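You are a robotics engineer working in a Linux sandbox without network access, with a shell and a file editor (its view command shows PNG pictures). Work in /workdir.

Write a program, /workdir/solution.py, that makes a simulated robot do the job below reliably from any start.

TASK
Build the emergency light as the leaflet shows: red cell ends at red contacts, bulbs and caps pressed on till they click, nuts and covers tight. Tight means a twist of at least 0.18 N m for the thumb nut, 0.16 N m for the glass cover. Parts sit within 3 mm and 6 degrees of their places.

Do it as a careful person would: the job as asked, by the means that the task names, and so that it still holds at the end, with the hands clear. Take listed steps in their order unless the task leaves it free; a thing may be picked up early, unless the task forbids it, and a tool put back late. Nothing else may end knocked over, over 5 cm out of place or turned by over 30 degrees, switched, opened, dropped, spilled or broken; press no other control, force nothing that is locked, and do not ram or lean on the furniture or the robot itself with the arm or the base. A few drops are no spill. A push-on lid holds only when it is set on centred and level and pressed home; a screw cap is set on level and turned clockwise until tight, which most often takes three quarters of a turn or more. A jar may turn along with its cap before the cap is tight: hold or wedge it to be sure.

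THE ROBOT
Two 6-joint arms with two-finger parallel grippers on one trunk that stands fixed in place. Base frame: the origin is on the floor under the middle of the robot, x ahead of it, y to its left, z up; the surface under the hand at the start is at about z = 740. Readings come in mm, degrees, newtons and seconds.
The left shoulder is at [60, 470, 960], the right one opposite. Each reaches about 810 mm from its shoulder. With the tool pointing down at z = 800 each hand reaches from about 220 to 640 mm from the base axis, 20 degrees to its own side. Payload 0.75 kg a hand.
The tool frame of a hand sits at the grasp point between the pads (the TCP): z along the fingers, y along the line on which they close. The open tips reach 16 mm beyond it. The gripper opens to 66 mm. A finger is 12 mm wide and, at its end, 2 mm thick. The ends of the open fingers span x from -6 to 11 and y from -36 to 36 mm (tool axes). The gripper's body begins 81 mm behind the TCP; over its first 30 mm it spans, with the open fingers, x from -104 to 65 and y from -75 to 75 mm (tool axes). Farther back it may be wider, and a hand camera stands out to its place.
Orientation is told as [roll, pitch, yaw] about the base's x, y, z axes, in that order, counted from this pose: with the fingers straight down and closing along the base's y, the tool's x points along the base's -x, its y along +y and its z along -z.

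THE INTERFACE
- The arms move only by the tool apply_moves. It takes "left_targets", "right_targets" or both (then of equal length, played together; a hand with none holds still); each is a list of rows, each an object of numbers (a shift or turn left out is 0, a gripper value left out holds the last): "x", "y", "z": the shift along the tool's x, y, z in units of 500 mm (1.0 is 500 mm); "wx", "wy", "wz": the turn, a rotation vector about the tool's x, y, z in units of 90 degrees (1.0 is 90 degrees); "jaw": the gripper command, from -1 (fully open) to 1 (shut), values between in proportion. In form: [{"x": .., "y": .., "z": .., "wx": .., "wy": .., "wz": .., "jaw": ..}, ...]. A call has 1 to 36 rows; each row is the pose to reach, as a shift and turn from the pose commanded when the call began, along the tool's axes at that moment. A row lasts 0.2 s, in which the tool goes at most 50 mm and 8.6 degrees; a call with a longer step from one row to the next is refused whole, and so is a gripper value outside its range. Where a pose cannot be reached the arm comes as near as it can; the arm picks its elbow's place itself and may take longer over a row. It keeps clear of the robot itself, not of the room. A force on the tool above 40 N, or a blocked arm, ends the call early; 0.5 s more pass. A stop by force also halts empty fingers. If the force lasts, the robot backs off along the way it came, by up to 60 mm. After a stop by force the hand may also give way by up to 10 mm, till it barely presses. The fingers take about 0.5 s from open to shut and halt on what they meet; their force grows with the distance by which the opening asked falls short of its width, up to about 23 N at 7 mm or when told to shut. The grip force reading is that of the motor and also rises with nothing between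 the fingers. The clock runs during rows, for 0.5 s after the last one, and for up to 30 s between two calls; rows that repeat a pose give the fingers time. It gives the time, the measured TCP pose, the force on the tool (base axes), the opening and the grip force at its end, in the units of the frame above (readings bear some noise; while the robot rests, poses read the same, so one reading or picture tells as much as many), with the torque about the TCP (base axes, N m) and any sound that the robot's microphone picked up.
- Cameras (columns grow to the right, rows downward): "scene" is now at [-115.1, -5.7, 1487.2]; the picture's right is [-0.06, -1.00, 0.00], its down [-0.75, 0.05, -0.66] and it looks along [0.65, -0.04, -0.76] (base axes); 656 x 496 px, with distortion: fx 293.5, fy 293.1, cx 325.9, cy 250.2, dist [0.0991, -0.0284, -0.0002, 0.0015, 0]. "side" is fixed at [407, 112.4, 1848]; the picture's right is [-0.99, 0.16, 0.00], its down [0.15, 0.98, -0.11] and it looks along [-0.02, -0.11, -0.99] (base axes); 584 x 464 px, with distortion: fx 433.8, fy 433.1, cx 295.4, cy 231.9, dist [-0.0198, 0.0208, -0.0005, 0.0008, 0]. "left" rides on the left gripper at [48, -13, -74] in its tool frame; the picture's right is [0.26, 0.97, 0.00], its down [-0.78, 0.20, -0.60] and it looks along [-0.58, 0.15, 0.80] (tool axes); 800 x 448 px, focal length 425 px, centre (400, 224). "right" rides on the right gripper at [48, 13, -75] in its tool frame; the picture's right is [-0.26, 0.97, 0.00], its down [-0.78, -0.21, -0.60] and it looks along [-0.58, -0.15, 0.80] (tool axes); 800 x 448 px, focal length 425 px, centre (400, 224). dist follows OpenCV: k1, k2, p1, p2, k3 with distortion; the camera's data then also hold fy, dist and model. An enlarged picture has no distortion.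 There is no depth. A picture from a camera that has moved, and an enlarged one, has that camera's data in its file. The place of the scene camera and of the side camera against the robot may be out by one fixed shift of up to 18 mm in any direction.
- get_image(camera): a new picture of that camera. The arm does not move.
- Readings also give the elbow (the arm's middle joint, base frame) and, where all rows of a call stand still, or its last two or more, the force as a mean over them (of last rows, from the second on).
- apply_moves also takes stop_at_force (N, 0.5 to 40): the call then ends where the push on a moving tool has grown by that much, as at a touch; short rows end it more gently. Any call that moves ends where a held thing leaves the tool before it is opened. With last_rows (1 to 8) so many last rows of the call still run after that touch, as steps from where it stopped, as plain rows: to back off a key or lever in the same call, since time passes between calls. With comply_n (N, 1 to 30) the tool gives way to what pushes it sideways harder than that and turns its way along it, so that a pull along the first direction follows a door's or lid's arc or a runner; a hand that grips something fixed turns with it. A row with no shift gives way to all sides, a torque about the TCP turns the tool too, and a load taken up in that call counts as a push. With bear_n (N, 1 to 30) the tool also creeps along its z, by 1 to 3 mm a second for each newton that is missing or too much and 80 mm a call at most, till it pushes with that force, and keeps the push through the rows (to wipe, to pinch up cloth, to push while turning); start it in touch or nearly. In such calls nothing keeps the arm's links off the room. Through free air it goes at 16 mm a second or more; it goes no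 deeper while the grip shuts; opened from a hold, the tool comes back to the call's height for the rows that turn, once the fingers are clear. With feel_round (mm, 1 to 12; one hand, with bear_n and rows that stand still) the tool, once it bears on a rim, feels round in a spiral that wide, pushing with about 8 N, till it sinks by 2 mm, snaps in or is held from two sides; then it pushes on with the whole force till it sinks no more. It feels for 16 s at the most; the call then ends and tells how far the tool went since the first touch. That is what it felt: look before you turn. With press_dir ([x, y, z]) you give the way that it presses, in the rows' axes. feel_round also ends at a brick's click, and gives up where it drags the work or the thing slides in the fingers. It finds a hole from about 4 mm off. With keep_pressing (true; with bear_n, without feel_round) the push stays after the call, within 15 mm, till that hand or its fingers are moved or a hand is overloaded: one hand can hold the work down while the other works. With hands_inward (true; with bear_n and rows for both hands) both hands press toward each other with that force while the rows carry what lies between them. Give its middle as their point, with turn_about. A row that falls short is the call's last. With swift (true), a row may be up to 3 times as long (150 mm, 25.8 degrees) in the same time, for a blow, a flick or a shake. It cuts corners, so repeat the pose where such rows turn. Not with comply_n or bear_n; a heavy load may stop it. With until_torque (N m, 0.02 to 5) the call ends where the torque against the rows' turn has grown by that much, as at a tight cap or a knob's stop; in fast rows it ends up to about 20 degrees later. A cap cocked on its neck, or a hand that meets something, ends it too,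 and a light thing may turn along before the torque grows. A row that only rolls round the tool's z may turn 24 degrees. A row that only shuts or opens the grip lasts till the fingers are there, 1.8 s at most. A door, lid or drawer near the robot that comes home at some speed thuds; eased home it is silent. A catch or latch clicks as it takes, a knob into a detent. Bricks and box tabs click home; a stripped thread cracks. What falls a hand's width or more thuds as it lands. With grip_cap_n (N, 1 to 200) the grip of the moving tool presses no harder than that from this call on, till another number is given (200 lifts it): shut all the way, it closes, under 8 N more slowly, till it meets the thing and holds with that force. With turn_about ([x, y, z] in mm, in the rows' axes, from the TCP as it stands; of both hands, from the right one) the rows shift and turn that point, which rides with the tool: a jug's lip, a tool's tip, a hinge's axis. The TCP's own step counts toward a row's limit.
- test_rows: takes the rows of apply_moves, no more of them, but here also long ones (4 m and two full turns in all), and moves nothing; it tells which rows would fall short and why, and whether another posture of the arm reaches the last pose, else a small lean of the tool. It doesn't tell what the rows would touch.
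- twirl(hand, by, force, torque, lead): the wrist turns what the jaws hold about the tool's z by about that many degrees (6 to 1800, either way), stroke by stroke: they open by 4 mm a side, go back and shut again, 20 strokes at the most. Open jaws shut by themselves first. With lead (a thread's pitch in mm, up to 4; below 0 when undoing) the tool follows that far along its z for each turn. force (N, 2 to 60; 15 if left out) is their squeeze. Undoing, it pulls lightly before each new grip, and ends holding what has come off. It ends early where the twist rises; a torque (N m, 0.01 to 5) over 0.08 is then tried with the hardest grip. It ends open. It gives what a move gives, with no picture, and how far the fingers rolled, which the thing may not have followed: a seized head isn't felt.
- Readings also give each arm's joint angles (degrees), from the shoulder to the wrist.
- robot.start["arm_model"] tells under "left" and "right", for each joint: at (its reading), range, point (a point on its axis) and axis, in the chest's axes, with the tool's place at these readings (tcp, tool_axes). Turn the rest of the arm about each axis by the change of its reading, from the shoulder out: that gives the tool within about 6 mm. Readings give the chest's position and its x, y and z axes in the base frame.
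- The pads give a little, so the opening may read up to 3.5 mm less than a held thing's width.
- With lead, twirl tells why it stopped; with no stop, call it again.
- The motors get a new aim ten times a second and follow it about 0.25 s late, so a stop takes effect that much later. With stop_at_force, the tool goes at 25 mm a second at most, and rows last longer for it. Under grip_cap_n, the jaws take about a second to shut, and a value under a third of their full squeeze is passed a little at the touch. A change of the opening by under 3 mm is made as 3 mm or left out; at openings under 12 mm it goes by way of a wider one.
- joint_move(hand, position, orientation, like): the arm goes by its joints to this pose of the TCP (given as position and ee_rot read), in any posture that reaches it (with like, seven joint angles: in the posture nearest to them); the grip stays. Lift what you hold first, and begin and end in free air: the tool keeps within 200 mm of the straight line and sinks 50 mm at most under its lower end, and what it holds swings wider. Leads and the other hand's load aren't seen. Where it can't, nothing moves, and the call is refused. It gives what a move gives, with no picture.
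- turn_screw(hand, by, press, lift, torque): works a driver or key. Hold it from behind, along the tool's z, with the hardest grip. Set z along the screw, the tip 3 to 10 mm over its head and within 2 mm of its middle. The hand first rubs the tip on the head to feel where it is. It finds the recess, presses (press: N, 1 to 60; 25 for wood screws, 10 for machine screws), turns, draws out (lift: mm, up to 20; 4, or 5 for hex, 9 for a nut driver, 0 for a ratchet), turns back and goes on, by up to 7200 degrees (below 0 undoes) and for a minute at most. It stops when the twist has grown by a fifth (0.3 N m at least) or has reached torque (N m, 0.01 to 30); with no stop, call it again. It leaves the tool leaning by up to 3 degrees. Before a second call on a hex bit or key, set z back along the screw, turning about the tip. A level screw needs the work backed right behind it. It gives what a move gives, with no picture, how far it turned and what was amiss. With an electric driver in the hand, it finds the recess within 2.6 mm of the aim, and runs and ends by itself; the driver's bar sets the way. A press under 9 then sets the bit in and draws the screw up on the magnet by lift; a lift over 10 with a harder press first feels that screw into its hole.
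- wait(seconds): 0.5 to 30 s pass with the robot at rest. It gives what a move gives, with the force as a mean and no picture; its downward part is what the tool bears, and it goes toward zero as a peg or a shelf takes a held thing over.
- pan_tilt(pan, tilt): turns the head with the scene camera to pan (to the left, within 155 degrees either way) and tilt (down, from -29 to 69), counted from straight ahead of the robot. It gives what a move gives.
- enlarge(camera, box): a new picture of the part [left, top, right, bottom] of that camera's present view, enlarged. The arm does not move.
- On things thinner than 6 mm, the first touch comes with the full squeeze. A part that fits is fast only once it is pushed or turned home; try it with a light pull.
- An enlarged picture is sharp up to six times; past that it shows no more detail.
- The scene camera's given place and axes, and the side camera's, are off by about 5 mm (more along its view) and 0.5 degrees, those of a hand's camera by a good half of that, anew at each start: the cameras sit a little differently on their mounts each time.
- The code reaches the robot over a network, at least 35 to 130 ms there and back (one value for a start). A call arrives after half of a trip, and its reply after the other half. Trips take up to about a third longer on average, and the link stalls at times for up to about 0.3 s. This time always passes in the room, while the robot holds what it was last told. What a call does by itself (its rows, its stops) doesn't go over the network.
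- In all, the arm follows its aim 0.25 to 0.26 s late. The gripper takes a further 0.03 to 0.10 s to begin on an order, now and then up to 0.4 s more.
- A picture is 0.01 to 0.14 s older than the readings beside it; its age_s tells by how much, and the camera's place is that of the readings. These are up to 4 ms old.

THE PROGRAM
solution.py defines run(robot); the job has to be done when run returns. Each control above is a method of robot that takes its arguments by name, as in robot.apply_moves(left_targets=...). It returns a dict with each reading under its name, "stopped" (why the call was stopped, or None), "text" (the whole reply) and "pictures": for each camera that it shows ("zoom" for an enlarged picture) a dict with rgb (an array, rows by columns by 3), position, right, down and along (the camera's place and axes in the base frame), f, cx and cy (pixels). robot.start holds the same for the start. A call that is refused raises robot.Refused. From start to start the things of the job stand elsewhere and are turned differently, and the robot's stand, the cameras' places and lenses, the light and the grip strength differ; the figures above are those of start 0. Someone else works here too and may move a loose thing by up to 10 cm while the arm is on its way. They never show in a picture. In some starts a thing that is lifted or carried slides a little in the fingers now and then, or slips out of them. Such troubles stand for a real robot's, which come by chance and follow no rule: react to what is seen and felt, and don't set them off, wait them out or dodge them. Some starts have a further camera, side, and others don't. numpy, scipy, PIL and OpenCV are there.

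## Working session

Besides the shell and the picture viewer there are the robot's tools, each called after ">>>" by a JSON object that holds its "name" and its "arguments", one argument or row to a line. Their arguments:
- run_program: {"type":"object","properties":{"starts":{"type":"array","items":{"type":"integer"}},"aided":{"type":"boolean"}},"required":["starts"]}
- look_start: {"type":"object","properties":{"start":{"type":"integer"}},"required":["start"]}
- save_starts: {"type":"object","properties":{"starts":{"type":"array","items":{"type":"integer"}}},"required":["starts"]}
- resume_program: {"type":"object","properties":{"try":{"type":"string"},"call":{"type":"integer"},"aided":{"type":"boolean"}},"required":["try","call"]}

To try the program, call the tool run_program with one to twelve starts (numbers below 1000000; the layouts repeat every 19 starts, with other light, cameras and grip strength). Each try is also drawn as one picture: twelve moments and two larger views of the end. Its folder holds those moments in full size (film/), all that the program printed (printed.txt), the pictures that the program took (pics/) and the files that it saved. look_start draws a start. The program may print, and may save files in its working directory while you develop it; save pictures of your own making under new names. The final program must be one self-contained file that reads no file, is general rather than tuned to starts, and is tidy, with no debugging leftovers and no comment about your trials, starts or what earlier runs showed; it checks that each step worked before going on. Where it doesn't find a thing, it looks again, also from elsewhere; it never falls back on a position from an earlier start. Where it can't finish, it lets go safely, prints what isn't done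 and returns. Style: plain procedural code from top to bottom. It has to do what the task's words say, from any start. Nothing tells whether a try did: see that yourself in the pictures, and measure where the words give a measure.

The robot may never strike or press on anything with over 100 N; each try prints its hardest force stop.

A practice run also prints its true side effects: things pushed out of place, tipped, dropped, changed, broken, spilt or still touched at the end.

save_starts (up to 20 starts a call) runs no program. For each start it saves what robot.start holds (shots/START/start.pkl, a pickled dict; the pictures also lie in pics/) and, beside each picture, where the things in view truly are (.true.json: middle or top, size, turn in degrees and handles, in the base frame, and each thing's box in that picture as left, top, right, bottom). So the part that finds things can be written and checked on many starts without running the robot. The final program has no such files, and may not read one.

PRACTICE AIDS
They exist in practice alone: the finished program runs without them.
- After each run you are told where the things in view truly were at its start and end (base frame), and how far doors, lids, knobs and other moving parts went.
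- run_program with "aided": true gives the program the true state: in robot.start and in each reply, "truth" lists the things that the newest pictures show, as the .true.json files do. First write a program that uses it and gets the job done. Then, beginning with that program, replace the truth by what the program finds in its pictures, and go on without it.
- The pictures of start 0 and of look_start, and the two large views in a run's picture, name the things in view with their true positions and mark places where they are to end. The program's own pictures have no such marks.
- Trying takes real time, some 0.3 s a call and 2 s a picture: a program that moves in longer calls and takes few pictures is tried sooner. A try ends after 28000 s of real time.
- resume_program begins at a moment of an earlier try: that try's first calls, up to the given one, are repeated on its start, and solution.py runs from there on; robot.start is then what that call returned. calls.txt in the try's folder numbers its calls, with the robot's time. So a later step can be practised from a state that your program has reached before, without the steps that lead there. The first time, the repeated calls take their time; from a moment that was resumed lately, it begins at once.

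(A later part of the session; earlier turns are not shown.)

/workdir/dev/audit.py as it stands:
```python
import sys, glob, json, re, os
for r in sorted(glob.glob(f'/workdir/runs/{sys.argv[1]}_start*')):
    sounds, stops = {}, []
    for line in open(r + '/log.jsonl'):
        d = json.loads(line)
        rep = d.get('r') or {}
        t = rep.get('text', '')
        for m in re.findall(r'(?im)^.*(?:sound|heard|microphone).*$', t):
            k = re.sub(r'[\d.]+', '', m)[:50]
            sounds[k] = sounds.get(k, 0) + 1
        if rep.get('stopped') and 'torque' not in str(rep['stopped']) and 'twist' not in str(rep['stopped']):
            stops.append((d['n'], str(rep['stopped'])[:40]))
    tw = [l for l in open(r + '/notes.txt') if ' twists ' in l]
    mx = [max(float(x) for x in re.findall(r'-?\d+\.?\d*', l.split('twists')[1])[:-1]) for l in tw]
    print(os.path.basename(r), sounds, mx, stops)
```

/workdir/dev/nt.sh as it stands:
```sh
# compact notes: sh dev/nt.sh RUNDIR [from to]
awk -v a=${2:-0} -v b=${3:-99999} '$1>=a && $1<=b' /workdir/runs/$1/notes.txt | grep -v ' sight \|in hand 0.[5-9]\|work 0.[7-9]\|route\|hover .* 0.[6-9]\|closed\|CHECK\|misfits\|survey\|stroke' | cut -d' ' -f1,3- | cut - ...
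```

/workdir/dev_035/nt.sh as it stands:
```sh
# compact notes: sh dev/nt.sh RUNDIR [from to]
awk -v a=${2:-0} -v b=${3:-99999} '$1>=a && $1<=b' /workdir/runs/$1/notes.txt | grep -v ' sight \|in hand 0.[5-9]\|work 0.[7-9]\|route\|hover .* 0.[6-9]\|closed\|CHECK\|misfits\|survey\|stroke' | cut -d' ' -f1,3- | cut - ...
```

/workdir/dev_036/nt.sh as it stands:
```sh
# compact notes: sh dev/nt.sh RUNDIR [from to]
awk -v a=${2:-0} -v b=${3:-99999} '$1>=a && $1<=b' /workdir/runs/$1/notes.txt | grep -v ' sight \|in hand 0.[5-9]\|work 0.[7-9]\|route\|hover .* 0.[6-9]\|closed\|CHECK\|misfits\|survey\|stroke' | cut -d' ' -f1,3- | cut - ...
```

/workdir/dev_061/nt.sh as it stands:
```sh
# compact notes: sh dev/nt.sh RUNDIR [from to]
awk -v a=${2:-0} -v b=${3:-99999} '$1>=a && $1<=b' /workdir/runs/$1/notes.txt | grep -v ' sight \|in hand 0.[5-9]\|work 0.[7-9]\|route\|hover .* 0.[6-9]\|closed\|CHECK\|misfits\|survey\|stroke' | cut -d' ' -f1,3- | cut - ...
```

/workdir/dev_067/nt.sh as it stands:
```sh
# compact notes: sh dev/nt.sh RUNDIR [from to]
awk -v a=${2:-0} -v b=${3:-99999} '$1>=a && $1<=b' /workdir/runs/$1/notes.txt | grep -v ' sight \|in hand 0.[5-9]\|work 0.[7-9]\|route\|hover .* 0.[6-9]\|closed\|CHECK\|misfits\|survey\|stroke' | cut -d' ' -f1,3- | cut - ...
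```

>>> {"name": "run_program", "arguments": {
  "starts": [141,142,143,144,145,146,147,148,149,150,151,152]
}}

```text
start 141: the program ran to its end; ended at 1395 s after 791 calls; force stops 0; side effects: none; picture: runs/071_start141/film.png
truly, at the start (base frame, mm): emergency light housing middle [464.0, -24.0, 770.0], turned -94.0 degrees; battery cell middle [510.0, 416.0, 749.0], turned -20.0 degrees; battery cell middle [580.0, 340.0, 749.0], turned -28.0 degrees; battery cell middle [637.0, 232.0, 749.0], turned 108.0 degrees; battery cell middle [428.0, 224.0, 754.0], turned 1.0 degrees; charger module middle [311.0, 425.0, 754.0], turned -29.0 degrees; mains terminal middle [519.0, 176.0, 749.0], turned 86.0 degrees; surge module middle [358.0, 220.0, 752.0], turned 65.0 degrees; front plate middle [265.0, 0.0, 765.0], turned -90.0 degrees; spot reflector middle [544.0, -260.0, 757.0], turned 77.0 degrees; spot reflector middle [372.0, -226.0, 757.0], turned -20.0 degrees; thumb nut middle [370.0, 154.0, 752.0], turned -72.0 degrees; spot bulb middle [298.0, -232.0, 753.0], turned -111.0 degrees; glass cover middle [458.0, -226.0, 760.0], turned -129.0 degrees; thumb nut middle [307.0, 242.0, 752.0], turned -130.0 degrees; spot bulb middle [332.0, -360.0, 753.0], turned -9.0 degrees
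truly, at the end (base frame, mm): emergency light housing middle [411.0, 25.0, 770.0], turned -105.0 degrees; battery cell middle [433.0, 108.0, 761.0], turned -15.0 degrees; battery cell middle [424.0, 76.0, 761.0], turned 165.0 degrees; battery cell middle [408.0, 12.0, 761.0], turned 165.0 degrees; battery cell middle [416.0, 44.0, 761.0], turned -15.0 degrees; charger module middle [399.0, -19.0, 766.0], turned 75.0 degrees; mains terminal middle [365.0, -49.0, 761.0], turned 75.0 degrees; surge module middle [417.0, -62.0, 764.0], turned -104.0 degrees; front plate middle [411.0, 26.0, 797.0], turned -104.0 degrees; spot reflector middle [426.0, 86.0, 805.0], turned 80.0 degrees; spot reflector middle [395.0, -34.0, 805.0], turned -1.0 degrees; thumb nut middle [378.0, -100.0, 800.0], turned -165.0 degrees; spot bulb middle [395.0, -34.0, 801.0], turned -111.0 degrees; glass cover middle [395.0, -34.0, 808.0], turned -77.0 degrees; thumb nut middle [444.0, 151.0, 800.0], turned -144.0 degrees; spot bulb middle [426.0, 86.0, 801.0], turned -129.0 degrees
The emergency light is built.

start 142: the program ran to its end; ended at 1627 s after 982 calls; force stops 0; side effects: none; picture: runs/071_start142/film.png
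truly, at the start (base frame, mm): emergency light housing middle [514.0, 32.0, 770.0], turned -92.0 degrees; battery cell middle [641.0, 353.0, 749.0], turned 125.0 degrees; battery cell middle [527.0, 395.0, 754.0], turned -14.0 degrees; battery cell middle [517.0, 354.0, 754.0], turned -14.0 degrees; battery cell middle [610.0, 209.0, 749.0], turned -14.0 degrees; charger module middle [409.0, 339.0, 754.0], turned 36.0 degrees; mains terminal middle [613.0, 265.0, 749.0], turned -89.0 degrees; surge module middle [492.0, 220.0, 752.0], turned 156.0 degrees; front plate middle [340.0, 30.0, 765.0], turned -99.0 degrees; spot reflector middle [533.0, -351.0, 757.0], turned 9.0 degrees; spot reflector middle [717.0, -234.0, 757.0], turned -14.0 degrees; thumb nut middle [381.0, 234.0, 752.0], turned -75.0 degrees; spot bulb middle [569.0, -174.0, 753.0], turned 99.0 degrees; glass cover middle [648.0, -115.0, 760.0], turned -107.0 degrees; thumb nut middle [289.0, 276.0, 752.0], turned -70.0 degrees; spot bulb middle [450.0, -231.0, 753.0], turned -1.0 degrees
truly, at the end (base frame, mm): emergency light housing middle [481.0, -169.0, 770.0], turned -79.0 degrees; battery cell middle [484.0, -181.0, 761.0], turned -169.0 degrees; battery cell middle [465.0, -84.0, 761.0], turned 10.0 degrees; battery cell middle [472.0, -116.0, 761.0], turned -169.0 degrees; battery cell middle [478.0, -149.0, 761.0], turned 10.0 degrees; charger module middle [490.0, -214.0, 766.0], turned 101.0 degrees; mains terminal middle [471.0, -255.0, 761.0], turned 101.0 degrees; surge module middle [524.0, -245.0, 764.0], turned 101.0 degrees; front plate middle [480.0, -170.0, 797.0], turned -80.0 degrees; spot reflector middle [492.0, -231.0, 805.0], turned 59.0 degrees; spot reflector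 middle [469.0, -109.0, 805.0], turned -58.0 degrees; thumb nut middle [505.0, -297.0, 800.0], turned -125.0 degrees; spot bulb middle [469.0, -109.0, 801.0], turned 64.0 degrees; glass cover middle [469.0, -109.0, 808.0], turned -30.0 degrees; thumb nut middle [457.0, -41.0, 800.0], turned 123.0 degrees; spot bulb middle [492.0, -231.0, 801.0], turned 7.0 degrees
Trying again: something has slipped out of the right hand.
The emergency light is built.

start 143: the program ran to its end; ended at 1415 s after 846 calls; force stops 0; side effects: none; picture: runs/071_start143/film.png
truly, at the start (base frame, mm): emergency light housing middle [522.0, 56.0, 770.0], turned 92.0 degrees; battery cell middle [473.0, 385.0, 754.0], turned 5.0 degrees; battery cell middle [572.0, 405.0, 749.0], turned 161.0 degrees; battery cell middle [574.0, 306.0, 749.0], turned -64.0 degrees; battery cell middle [484.0, 260.0, 754.0], turned 5.0 degrees; charger module middle [515.0, 526.0, 754.0], turned 157.0 degrees; mains terminal middle [430.0, 471.0, 749.0], turned 161.0 degrees; surge module middle [375.0, 200.0, 752.0], turned -157.0 degrees; front plate middle [296.0, 14.0, 765.0], turned -84.0 degrees; spot reflector middle [276.0, -324.0, 757.0], turned 118.0 degrees; spot reflector middle [512.0, -306.0, 757.0], turned -91.0 degrees; thumb nut middle [321.0, 254.0, 752.0], turned -105.0 degrees; spot bulb middle [507.0, -133.0, 753.0], turned -122.0 degrees; glass cover middle [575.0, -138.0, 760.0], turned -174.0 degrees; thumb nut middle [380.0, 369.0, 752.0], turned 160.0 degrees; spot bulb middle [420.0, -258.0, 753.0], turned 2.0 degrees
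truly, at the end (base frame, mm): emergency light housing middle [394.0, 153.0, 770.0], turned 79.0 degrees; battery cell middle [378.0, 68.0, 761.0], turned 169.0 degrees; battery cell middle [391.0, 133.0, 761.0], turned 169.0 degrees; battery cell middle [397.0, 165.0, 761.0], turned -11.0 degrees; battery cell middle [385.0, 101.0, 761.0], turned -11.0 degrees; charger module middle [403.0, 198.0, 766.0], turned 79.0 degrees; mains terminal middle [435.0, 229.0, 761.0], turned 79.0 degrees; surge module middle [383.0, 239.0, 764.0], turned -101.0 degrees; front plate middle [394.0, 154.0, 797.0], turned 79.0 degrees; spot reflector middle [406.0, 214.0, 805.0], turned -148.0 degrees; spot reflector middle [382.0, 94.0, 805.0], turned -83.0 degrees; thumb nut middle [370.0, 26.0, 800.0], turned -160.0 degrees; spot bulb middle [382.0, 94.0, 801.0], turned -103.0 degrees; glass cover middle [406.0, 215.0, 808.0], turned 97.0 degrees; thumb nut middle [419.0, 281.0, 800.0], turned 135.0 degrees; spot bulb middle [406.0, 215.0, 801.0], turned 104.0 degrees
Trying again: the mains terminal is not where it was.
The emergency light is built.

start 144: the program ran to its end; ended at 1435 s after 833 calls; force stops 0; side effects: none; picture: runs/071_start144/film.png
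truly, at the start (base frame, mm): emergency light housing middle [464.0, -49.0, 770.0], turned -90.0 degrees; battery cell middle [508.0, 414.0, 749.0], turned -96.0 degrees; battery cell middle [663.0, 239.0, 749.0], turned -125.0 degrees; battery cell middle [503.0, 197.0, 754.0], turned -10.0 degrees; battery cell middle [496.0, 156.0, 754.0], turned -10.0 degrees; charger module middle [610.0, 128.0, 754.0], turned -9.0 degrees; mains terminal middle [375.0, 163.0, 749.0], turned -147.0 degrees; surge module middle [405.0, 338.0, 752.0], turned -163.0 degrees; front plate middle [288.0, -35.0, 765.0], turned -83.0 degrees; spot reflector middle [616.0, -9.0, 757.0], turned -104.0 degrees; spot reflector middle [606.0, -380.0, 757.0], turned -85.0 degrees; thumb nut middle [320.0, 159.0, 752.0], turned 45.0 degrees; spot bulb middle [427.0, -229.0, 753.0], turned -154.0 degrees; glass cover middle [528.0, -319.0, 760.0], turned -11.0 degrees; thumb nut middle [266.0, 264.0, 752.0], turned -52.0 degrees; spot bulb middle [430.0, -319.0, 753.0], turned 68.0 degrees
truly, at the end (base frame, mm): emergency light housing middle [442.0, -141.0, 770.0], turned -91.0 degrees; battery cell middle [443.0, -121.0, 761.0], turned -1.0 degrees; battery cell middle [442.0, -154.0, 761.0], turned 179.0 degrees; battery cell middle [443.0, -55.0, 761.0], turned -1.0 degrees; battery cell middle [443.0, -88.0, 761.0], turned 179.0 degrees; charger module middle [441.0, -186.0, 766.0], turned 89.0 degrees; mains terminal middle [415.0, -223.0, 761.0], turned 89.0 degrees; surge module middle [469.0, -224.0, 764.0], turned 89.0 degrees; front plate middle [443.0, -141.0, 797.0], turned -91.0 degrees; spot reflector middle [444.0, -79.0, 805.0], turned -148.0 degrees; spot reflector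 middle [441.0, -202.0, 805.0], turned -57.0 degrees; thumb nut middle [441.0, -271.0, 800.0], turned -70.0 degrees; spot bulb middle [444.0, -79.0, 801.0], turned -155.0 degrees; glass cover middle [444.0, -79.0, 808.0], turned 33.0 degrees; thumb nut middle [444.0, -11.0, 800.0], turned 126.0 degrees; spot bulb middle [442.0, -203.0, 801.0], turned 97.0 degrees
Trying again: the thumb nut has turned in the fingers.
The emergency light is built.

start 145: the program ran to its end; ended at 1192 s after 733 calls; force stops 0; side effects: none; picture: runs/071_start145/film.png
truly, at the start (base frame, mm): emergency light housing middle [473.0, 103.0, 770.0], turned -90.0 degrees; battery cell middle [437.0, 425.0, 749.0], turned 93.0 degrees; battery cell middle [509.0, 412.0, 754.0], turned -6.0 degrees; battery cell middle [611.0, 320.0, 749.0], turned 152.0 degrees; battery cell middle [590.0, 242.0, 749.0], turned -68.0 degrees; charger module middle [358.0, 481.0, 754.0], turned 139.0 degrees; mains terminal middle [396.0, 329.0, 749.0], turned 155.0 degrees; surge module middle [574.0, 146.0, 752.0], turned 178.0 degrees; front plate middle [300.0, 73.0, 765.0], turned -91.0 degrees; spot reflector middle [579.0, 3.0, 757.0], turned 163.0 degrees; spot reflector middle [448.0, -265.0, 757.0], turned -26.0 degrees; thumb nut middle [360.0, 244.0, 752.0], turned -91.0 degrees; spot bulb middle [403.0, -90.0, 753.0], turned -14.0 degrees; glass cover middle [524.0, -108.0, 760.0], turned -135.0 degrees; thumb nut middle [282.0, 302.0, 752.0], turned 50.0 degrees; spot bulb middle [387.0, -174.0, 753.0], turned 47.0 degrees
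truly, at the end (base frame, mm): emergency light housing middle [444.0, 164.0, 770.0], turned -100.0 degrees; battery cell middle [453.0, 216.0, 761.0], turned 170.0 degrees; battery cell middle [448.0, 184.0, 761.0], turned -10.0 degrees; battery cell middle [441.0, 152.0, 761.0], turned 170.0 degrees; battery cell middle [459.0, 249.0, 761.0], turned -10.0 degrees; charger module middle [437.0, 119.0, 766.0], turned 80.0 degrees; mains terminal middle [404.0, 87.0, 761.0], turned 80.0 degrees; surge module middle [458.0, 77.0, 764.0], turned 80.0 degrees; front plate middle [445.0, 164.0, 797.0], turned -100.0 degrees; spot reflector middle [455.0, 226.0, 805.0], turned 71.0 degrees; spot reflector middle [434.0, 102.0, 805.0], turned 173.0 degrees; thumb nut middle [466.0, 292.0, 800.0], turned -101.0 degrees; spot bulb middle [434.0, 103.0, 801.0], turned 15.0 degrees; glass cover middle [434.0, 103.0, 808.0], turned 97.0 degrees; thumb nut middle [422.0, 36.0, 800.0], turned -72.0 degrees; spot bulb middle [455.0, 225.0, 801.0], turned 97.0 degrees
Trying again: the cell is not where it was.
The emergency light is built.

start 146: the program ran to its end; ended at 1332 s after 739 calls; force stops 0; side effects: none; picture: runs/071_start146/film.png
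truly, at the start (base frame, mm): emergency light housing middle [464.0, 30.0, 770.0], turned -92.0 degrees; battery cell middle [500.0, 388.0, 754.0], turned 0.0 degrees; battery cell middle [500.0, 346.0, 754.0], turned 0.0 degrees; battery cell middle [500.0, 304.0, 754.0], turned 0.0 degrees; battery cell middle [576.0, 250.0, 749.0], turned -118.0 degrees; charger module middle [420.0, 258.0, 754.0], turned 172.0 degrees; mains terminal middle [421.0, 341.0, 749.0], turned 147.0 degrees; surge module middle [267.0, 256.0, 752.0], turned 175.0 degrees; front plate middle [284.0, 27.0, 765.0], turned -93.0 degrees; spot reflector middle [544.0, -183.0, 757.0], turned 14.0 degrees; spot reflector middle [403.0, -343.0, 757.0], turned 163.0 degrees; thumb nut middle [324.0, 223.0, 752.0], turned -111.0 degrees; spot bulb middle [387.0, -174.0, 753.0], turned -152.0 degrees; glass cover middle [636.0, -160.0, 760.0], turned -178.0 degrees; thumb nut middle [266.0, 366.0, 752.0], turned -54.0 degrees; spot bulb middle [353.0, -231.0, 753.0], turned 97.0 degrees
truly, at the end (base frame, mm): emergency light housing middle [416.0, 44.0, 770.0], turned -98.0 degrees; battery cell middle [419.0, 63.0, 761.0], turned -8.0 degrees; battery cell middle [426.0, 129.0, 761.0], turned -8.0 degrees; battery cell middle [413.0, 31.0, 761.0], turned 172.0 degrees; battery cell middle [422.0, 97.0, 761.0], turned 172.0 degrees; mains terminal middle [379.0, -34.0, 761.0], turned -98.0 degrees; surge module middle [432.0, -41.0, 764.0], turned 82.0 degrees; front plate middle [415.0, 43.0, 797.0], turned -98.0 degrees; spot reflector middle [408.0, -18.0, 805.0], turned 35.0 degrees; spot reflector middle [424.0, 104.0, 805.0], turned 20.0 degrees; thumb nut middle [433.0, 173.0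, 800.0], turned -159.0 degrees; spot bulb middle [407.0, -19.0, 801.0], turned -144.0 degrees; glass cover middle [423.0, 104.0, 808.0], turned 69.0 degrees; thumb nut middle [398.0, -85.0, 800.0], turned 95.0 degrees; spot bulb middle [423.0, 104.0, 801.0], turned -61.0 degrees; glass cover middle [407.0, -19.0, 808.0], turned -113.0 degrees
Trying again: the thumb nut is not where it was.
Trying again: something has slipped out of the right hand.
The emergency light is built.

start 147: the program ran to its end; ended at 1496 s after 935 calls; force stops 0; side effects: none; picture: runs/071_start147/film.png
truly, at the start (base frame, mm): emergency light housing middle [537.0, 112.0, 770.0], turned -93.0 degrees; battery cell middle [669.0, 478.0, 749.0], turned -65.0 degrees; battery cell middle [534.0, 383.0, 754.0], turned 6.0 degrees; battery cell middle [538.0, 342.0, 754.0], turned 6.0 degrees; battery cell middle [416.0, 329.0, 749.0], turned -24.0 degrees; charger module middle [505.0, 526.0, 754.0], turned 145.0 degrees; mains terminal middle [616.0, 332.0, 749.0], turned 49.0 degrees; surge module middle [351.0, 403.0, 752.0], turned -132.0 degrees; front plate middle [340.0, 124.0, 765.0], turned -91.0 degrees; spot reflector middle [361.0, -288.0, 757.0], turned 166.0 degrees; spot reflector middle [449.0, -271.0, 757.0], turned -7.0 degrees; thumb nut middle [426.0, 409.0, 752.0], turned -107.0 degrees; spot bulb middle [507.0, -125.0, 753.0], turned -54.0 degrees; glass cover middle [609.0, -112.0, 760.0], turned -49.0 degrees; thumb nut middle [332.0, 345.0, 752.0], turned -114.0 degrees; spot bulb middle [556.0, -186.0, 753.0], turned -84.0 degrees
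truly, at the end (base frame, mm): emergency light housing middle [465.0, 214.0, 770.0], turned -100.0 degrees; battery cell middle [474.0, 266.0, 761.0], turned 170.0 degrees; battery cell middle [480.0, 298.0, 761.0], turned -10.0 degrees; battery cell middle [463.0, 201.0, 761.0], turned 170.0 degrees; battery cell middle [469.0, 233.0, 761.0], turned -10.0 degrees; charger module middle [457.0, 169.0, 766.0], turned 80.0 degrees; mains terminal middle [425.0, 137.0, 761.0], turned 80.0 degrees; surge module middle [478.0, 128.0, 764.0], turned -100.0 degrees; front plate middle [464.0, 213.0, 797.0], turned -100.0 degrees; spot reflector middle [475.0, 274.0, 805.0], turned -129.0 degrees; spot reflector middle [453.0, 152.0, 805.0], turned 42.0 degrees; thumb nut middle [442.0, 86.0, 800.0], turned 43.0 degrees; spot bulb middle [475.0, 274.0, 801.0], turned 11.0 degrees; glass cover middle [453.0, 152.0, 808.0], turned 159.0 degrees; thumb nut middle [488.0, 342.0, 800.0], turned -121.0 degrees; spot bulb middle [453.0, 152.0, 801.0], turned -34.0 degrees
The emergency light is built.

start 148: the program ran to its end; ended at 1481 s after 912 calls; force stops 0; side effects: none; picture: runs/071_start148/film.png
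truly, at the start (base frame, mm): emergency light housing middle [510.0, 126.0, 770.0], turned -93.0 degrees; battery cell middle [423.0, 473.0, 749.0], turned 174.0 degrees; battery cell middle [623.0, 454.0, 754.0], turned -2.0 degrees; battery cell middle [622.0, 412.0, 754.0], turned -2.0 degrees; battery cell middle [558.0, 339.0, 749.0], turned -91.0 degrees; charger module middle [591.0, 588.0, 754.0], turned -18.0 degrees; mains terminal middle [393.0, 381.0, 749.0], turned 112.0 degrees; surge module middle [380.0, 566.0, 752.0], turned 165.0 degrees; front plate middle [352.0, 154.0, 765.0], turned -93.0 degrees; spot reflector middle [500.0, -168.0, 757.0], turned 120.0 degrees; spot reflector middle [389.0, -195.0, 757.0], turned 69.0 degrees; thumb nut middle [314.0, 375.0, 752.0], turned -105.0 degrees; spot bulb middle [328.0, -40.0, 753.0], turned -69.0 degrees; glass cover middle [452.0, -84.0, 760.0], turned -102.0 degrees; thumb nut middle [348.0, 445.0, 752.0], turned 120.0 degrees; spot bulb middle [375.0, -114.0, 753.0], turned -53.0 degrees
truly, at the end (base frame, mm): emergency light housing middle [498.0, 220.0, 770.0], turned -109.0 degrees; battery cell middle [515.0, 270.0, 761.0], turned 161.0 degrees; battery cell middle [527.0, 301.0, 761.0], turned -19.0 degrees; battery cell middle [494.0, 207.0, 761.0], turned 161.0 degrees; battery cell middle [505.0, 238.0, 761.0], turned -19.0 degrees; charger module middle [483.0, 177.0, 766.0], turned -108.0 degrees; mains terminal middle [447.0, 150.0, 761.0], turned 71.0 degrees; surge module middle [498.0, 133.0, 764.0], turned 71.0 degrees; front plate middle [498.0, 219.0, 797.0], turned -109.0 degrees; spot reflector middle [517.0, 278.0, 805.0], turned -176.0 degrees; spot reflector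 middle [477.0, 160.0, 805.0], turned 106.0 degrees; thumb nut middle [540.0, 343.0, 800.0], turned -127.0 degrees; spot bulb middle [518.0, 278.0, 801.0], turned -29.0 degrees; glass cover middle [478.0, 161.0, 808.0], turned 112.0 degrees; thumb nut middle [456.0, 97.0, 800.0], turned 84.0 degrees; spot bulb middle [478.0, 161.0, 801.0], turned -26.0 degrees
Trying again: the thumb nut is not where it was.
The emergency light is built.

start 149: the program ran to its end; ended at 1515 s after 895 calls; force stops 0; side effects: none; picture: runs/071_start149/film.png
truly, at the start (base frame, mm): emergency light housing middle [475.0, 100.0, 770.0], turned -90.0 degrees; battery cell middle [408.0, 541.0, 749.0], turned 180.0 degrees; battery cell middle [511.0, 396.0, 754.0], turned -27.0 degrees; battery cell middle [492.0, 359.0, 754.0], turned -27.0 degrees; battery cell middle [363.0, 339.0, 749.0], turned 164.0 degrees; charger module middle [377.0, 270.0, 754.0], turned 98.0 degrees; mains terminal middle [358.0, 486.0, 749.0], turned 59.0 degrees; surge module middle [584.0, 161.0, 752.0], turned -137.0 degrees; front plate middle [304.0, 91.0, 765.0], turned -89.0 degrees; spot reflector middle [263.0, -171.0, 757.0], turned -19.0 degrees; spot reflector middle [582.0, -118.0, 757.0], turned 104.0 degrees; thumb nut middle [247.0, 296.0, 752.0], turned -92.0 degrees; spot bulb middle [405.0, -119.0, 753.0], turned 11.0 degrees; glass cover middle [476.0, -176.0, 760.0], turned 22.0 degrees; thumb nut middle [264.0, 366.0, 752.0], turned -65.0 degrees; spot bulb middle [340.0, -99.0, 753.0], turned -158.0 degrees
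truly, at the end (base frame, mm): emergency light housing middle [411.0, 188.0, 770.0], turned -92.0 degrees; battery cell middle [413.0, 241.0, 761.0], turned 178.0 degrees; battery cell middle [412.0, 208.0, 761.0], turned -2.0 degrees; battery cell middle [414.0, 274.0, 761.0], turned -2.0 degrees; battery cell middle [411.0, 175.0, 761.0], turned 178.0 degrees; charger module middle [409.0, 142.0, 766.0], turned 88.0 degrees; mains terminal middle [382.0, 106.0, 761.0], turned -92.0 degrees; surge module middle [436.0, 104.0, 764.0], turned -92.0 degrees; front plate middle [411.0, 189.0, 797.0], turned -92.0 degrees; spot reflector middle [413.0, 251.0, 805.0], turned -136.0 degrees; spot reflector middle [409.0, 128.0, 805.0], turned 138.0 degrees; thumb nut middle [416.0, 318.0, 800.0], turned 26.0 degrees; spot bulb middle [409.0, 127.0, 801.0], turned -6.0 degrees; glass cover middle [409.0, 127.0, 808.0], turned -137.0 degrees; thumb nut middle [407.0, 58.0, 800.0], turned 173.0 degrees; spot bulb middle [413.0, 251.0, 801.0], turned -130.0 degrees
Trying again: something has slipped out of the left hand.
Trying again: the thumb nut is not where it was.
Trying again: something has slipped out of the right hand.
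The emergency light is built.

start 150: the program ran to its end; ended at 1210 s after 574 calls; force stops 0; side effects: none; picture: runs/071_start150/film.png
truly, at the start (base frame, mm): emergency light housing middle [456.0, 77.0, 770.0], turned -92.0 degrees; battery cell middle [368.0, 457.0, 749.0], turned 26.0 degrees; battery cell middle [475.0, 382.0, 754.0], turned 3.0 degrees; battery cell middle [477.0, 340.0, 754.0], turned 3.0 degrees; battery cell middle [625.0, 192.0, 749.0], turned 94.0 degrees; charger module middle [413.0, 360.0, 754.0], turned 8.0 degrees; mains terminal middle [615.0, 463.0, 749.0], turned -147.0 degrees; surge module middle [361.0, 578.0, 752.0], turned 0.0 degrees; front plate middle [298.0, 156.0, 765.0], turned -90.0 degrees; spot reflector middle [473.0, -167.0, 757.0], turned -88.0 degrees; spot reflector middle [398.0, -181.0, 757.0], turned 1.0 degrees; thumb nut middle [315.0, 342.0, 752.0], turned 154.0 degrees; spot bulb middle [354.0, -47.0, 753.0], turned -75.0 degrees; glass cover middle [575.0, -15.0, 760.0], turned -59.0 degrees; thumb nut middle [256.0, 435.0, 752.0], turned 161.0 degrees; spot bulb middle [593.0, -126.0, 753.0], turned 9.0 degrees
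truly, at the end (base frame, mm): emergency light housing middle [442.0, 93.0, 770.0], turned -96.0 degrees; battery cell middle [452.0, 178.0, 761.0], turned -7.0 degrees; battery cell middle [445.0, 113.0, 761.0], turned -7.0 degrees; battery cell middle [441.0, 80.0, 761.0], turned 174.0 degrees; battery cell middle [448.0, 145.0, 761.0], turned 173.0 degrees; charger module middle [437.0, 47.0, 766.0], turned 84.0 degrees; mains terminal middle [407.0, 13.0, 761.0], turned -97.0 degrees; surge module middle [460.0, 7.0, 764.0], turned 84.0 degrees; front plate middle [443.0, 93.0, 797.0], turned -97.0 degrees; spot reflector middle [473.0, -167.0, 757.0], turned -88.0 degrees; spot reflector middle [398.0, -181.0, 757.0], turned 1.0 degrees; thumb nut middle [457.0, 222.0, 800.0], turned -14.0 degrees; spot bulb middle [354.0, -47.0, 753.0], turned -75.0 degrees; glass cover middle [575.0, -15.0, 760.0], turned -59.0 degrees; thumb nut middle [411.0, -40.0, 753.0], turned 19.0 degrees; spot bulb middle [593.0, -126.0, 753.0], turned 9.0 degrees
Trying again: the thumb nut has turned in the fingers.
Trying again: something has slipped out of the right hand.
Trying again: the hands find no way to bring a thumb nut to its place.
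Trying again: the hands find no way to bring a thumb nut to its place.
Trying again: the hands find no way to bring a thumb nut to its place.
Trying again: the hands find no way to bring a thumb nut to its place.
Trying again: the hands find no way to bring a thumb nut to its place.
Trying again: the hands find no way to bring a thumb nut to its place.
Trying again: the hands find no way to bring a thumb nut to its place.
Trying again: the hands find no way to bring a thumb nut to its place.
Stopped: the hands find no way to bring a thumb nut to its place. Not done: thumb nut, green cap, red cap, bulb, reflector, glass cover.

start 151: the program ran to its end; ended at 1423 s after 934 calls; force stops 0; side effects: none; picture: runs/071_start151/film.png
truly, at the start (base frame, mm): emergency light housing middle [416.0, 54.0, 770.0], turned -90.0 degrees; battery cell middle [545.0, 459.0, 749.0], turned 68.0 degrees; battery cell middle [362.0, 373.0, 754.0], turned 7.0 degrees; battery cell middle [367.0, 331.0, 754.0], turned 7.0 degrees; battery cell middle [500.0, 269.0, 749.0], turned -3.0 degrees; charger module middle [418.0, 572.0, 754.0], turned -123.0 degrees; mains terminal middle [255.0, 505.0, 749.0], turned -12.0 degrees; surge module middle [572.0, 292.0, 752.0], turned -92.0 degrees; front plate middle [244.0, 114.0, 765.0], turned -87.0 degrees; spot reflector middle [531.0, 127.0, 757.0], turned -38.0 degrees; spot reflector middle [444.0, -236.0, 757.0], turned 27.0 degrees; thumb nut middle [296.0, 298.0, 752.0], turned -19.0 degrees; spot bulb middle [340.0, -135.0, 753.0], turned -73.0 degrees; glass cover middle [477.0, -156.0, 760.0], turned 109.0 degrees; thumb nut middle [220.0, 381.0, 752.0], turned -62.0 degrees; spot bulb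 middle [396.0, -159.0, 753.0], turned 90.0 degrees
truly, at the end (base frame, mm): emergency light housing middle [383.0, 81.0, 770.0], turned -97.0 degrees; battery cell middle [389.0, 133.0, 761.0], turned 173.0 degrees; battery cell middle [393.0, 166.0, 761.0], turned -7.0 degrees; battery cell middle [381.0, 68.0, 761.0], turned 173.0 degrees; battery cell middle [386.0, 100.0, 761.0], turned -7.0 degrees; charger module middle [377.0, 35.0, 766.0], turned -97.0 degrees; mains terminal middle [347.0, 2.0, 761.0], turned -97.0 degrees; surge module middle [400.0, -5.0, 764.0], turned -97.0 degrees; front plate middle [383.0, 81.0, 797.0], turned -97.0 degrees; spot reflector middle [391.0, 142.0, 805.0], turned -61.0 degrees; spot reflector middle [376.0, 20.0, 805.0], turned 51.0 degrees; thumb nut middle [399.0, 210.0, 800.0], turned -45.0 degrees; spot bulb middle [376.0, 20.0, 801.0], turned -64.0 degrees; glass cover middle [390.0, 143.0, 808.0], turned -4.0 degrees; thumb nut middle [367.0, -48.0, 800.0], turned -34.0 degrees; spot bulb middle [390.0, 143.0, 801.0], turned 7.0 degrees
Trying again: the thumb nut has turned in the fingers.
Trying again: the thumb nut has turned in the fingers.
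The emergency light is built.

start 152: the program ran to its end; ended at 1429 s after 886 calls; force stops 0; side effects: none; picture: runs/071_start152/film.png
truly, at the start (base frame, mm): emergency light housing middle [493.0, -6.0, 770.0], turned -102.0 degrees; battery cell middle [331.0, 426.0, 749.0], turned 174.0 degrees; battery cell middle [500.0, 296.0, 754.0], turned 0.0 degrees; battery cell middle [500.0, 254.0, 754.0], turned 0.0 degrees; battery cell middle [341.0, 189.0, 749.0], turned -2.0 degrees; charger module middle [245.0, 323.0, 754.0], turned -158.0 degrees; mains terminal middle [286.0, 251.0, 749.0], turned -81.0 degrees; surge module middle [566.0, 392.0, 752.0], turned 28.0 degrees; front plate middle [280.0, -9.0, 765.0], turned -88.0 degrees; spot reflector middle [345.0, -327.0, 757.0], turned -176.0 degrees; spot reflector middle [536.0, -324.0, 757.0], turned 98.0 degrees; thumb nut middle [269.0, 176.0, 752.0], turned 88.0 degrees; spot bulb middle [363.0, -193.0, 753.0], turned -20.0 degrees; glass cover middle [487.0, -219.0, 760.0], turned -73.0 degrees; thumb nut middle [325.0, 338.0, 752.0], turned 99.0 degrees; spot bulb middle [269.0, -227.0, 753.0], turned -85.0 degrees
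truly, at the end (base frame, mm): emergency light housing middle [429.0, 157.0, 770.0], turned -121.0 degrees; battery cell middle [457.0, 201.0, 761.0], turned 149.0 degrees; battery cell middle [474.0, 230.0, 761.0], turned -31.0 degrees; battery cell middle [423.0, 145.0, 761.0], turned 148.0 degrees; battery cell middle [440.0, 173.0, 761.0], turned -31.0 degrees; charger module middle [405.0, 118.0, 766.0], turned -121.0 degrees; mains terminal middle [364.0, 100.0, 761.0], turned -122.0 degrees; surge module middle [410.0, 71.0, 764.0], turned 58.0 degrees; front plate middle [429.0, 156.0, 797.0], turned -121.0 degrees; spot reflector middle [462.0, 209.0, 805.0], turned -102.0 degrees; spot reflector middle [397.0, 104.0, 805.0], turned 141.0 degrees; thumb nut middle [361.0, 46.0, 800.0], turned 61.0 degrees; spot bulb middle [462.0, 209.0, 801.0], turned 44.0 degrees; glass cover middle [397.0, 103.0, 808.0], turned 168.0 degrees; thumb nut middle [497.0, 268.0, 800.0], turned 86.0 degrees; spot bulb middle [397.0, 103.0, 801.0], turned 125.0 degrees
Trying again: the reflector is not where it was.
Trying again: something has slipped out of the right hand.
The emergency light is built.
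```

```bash
cd /workdir && python dev/audit.py 071 | cut -c1-200; grep -n "thumb nut" runs/071_start150/notes.txt | head -3; sh dev/nt.sh 071_start150 370 490 | head -70
```

```text
071_start141 {'heard: snap': 4} [32.7, 11.3, 34.7, 32.3, 29.7] []
071_start142 {'heard: snap': 4} [29.3, 22.7, 18.3, 19.7, 36.0, 39.3, 27.3] [(166, 'stopped in row 4 (right hand): the held ')]
071_start143 {'heard: snap': 4} [28.3, 28.0, 26.0, 34.0] []
071_start144 {'heard: snap': 4} [33.3, 14.0, 28.3, 28.0, 38.3] []
071_start145 {'heard: snap': 4} [36.3, 29.0, 31.7, 26.0] []
071_start146 {'heard: snap': 4} [30.0, 29.0, 32.3, 28.3] [(596, 'stopped in row 4 (right hand): the held ')]
071_start147 {'heard: snap': 4} [13.7, 29.0, 32.0, 31.3, 13.3, 10.0, 35.3] []
071_start148 {'heard: snap': 4} [30.0, 26.7, 15.0, 10.0, 27.7, 26.7] []
071_start149 {'heard: snap': 4} [29.7, 33.3, 27.7, 26.3] [(307, 'stopped in row 4 (left hand): the held t'), (726, 'stopped in row 4 (right hand): the held ')]
071_start150 {} [30.0] [(416, 'stopped in row 4 (right hand): the held ')]
071_start151 {'heard: snap': 4} [31.7, 11.3, 30.3, 30.0, 29.3] []
071_start152 {'heard: snap': 4} [30.7, 29.3, 30.3, 26.7] [(794, 'stopped in row 6 (right hand): the held ')]
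144:276 t444 ===== thumb nut left  1.06 0.00 [316.2 337.4] [455.7 217.9] [32.4 33.9 89.8 -0.5 56.6 -3.4]
145:278 t449 hover thumb nut 0.76 [1.5 1.3 -0.0 -0.0 0.0 0.0]
170:351 t599 ===== thumb nut left relay 5.83 8.00 [256.9 430.8] [300.0 -10.0] [63.3 58.1 53.2 0.1 77.0 2.8]
386 in 0 [-1.0 0.4 15.7 -0.1 0.2 0.3] [2.0 3.0 11.6 0.5 -0.5 0.0] [-8.1 -10.9 8.8]
389 TROUBLE the thumb nut has turned in the fingers 
395 down [0.5 0.2 -0.5 0.3 -0.0 -0.2]
405 ===== thumb nut right  2.87 0.00 [299.6 -14.6] [430.1 -40.2] [48.6 53.6 51.7 3.3 74.2 24.8]
416 TROUBLE something has slipped out of the right hand 
434 rounds (16.83 0.56) (16.74 0.56)
434 examined thumb nut [402.6 -47.0 770.0] 0.56 [408.5 -32.2 753.0] 90.01
434 TROUBLE the hands find no way to bring a thumb nut to its place 
452 rounds (20.00 0.58) (20.15 0.58)
452 examined thumb nut [402.6 -47.0 770.0] 0.58 [409.0 -31.7 752.5] 90.00
452 TROUBLE the hands find no way to bring a thumb nut to its place 
469 rounds (20.32 0.59) (20.32 0.58)
469 examined thumb nut [402.6 -47.0 770.0] 0.58 [409.1 -31.6 752.5] 90.00
469 TROUBLE the hands find no way to bring a thumb nut to its place 
488 rounds (22.43 0.55) (22.35 0.55)
488 examined thumb nut [402.6 -47.0 770.0] 0.55 [408.7 -31.5 752.3] 89.99
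488 TROUBLE the hands find no way to bring a thumb nut to its place 
```

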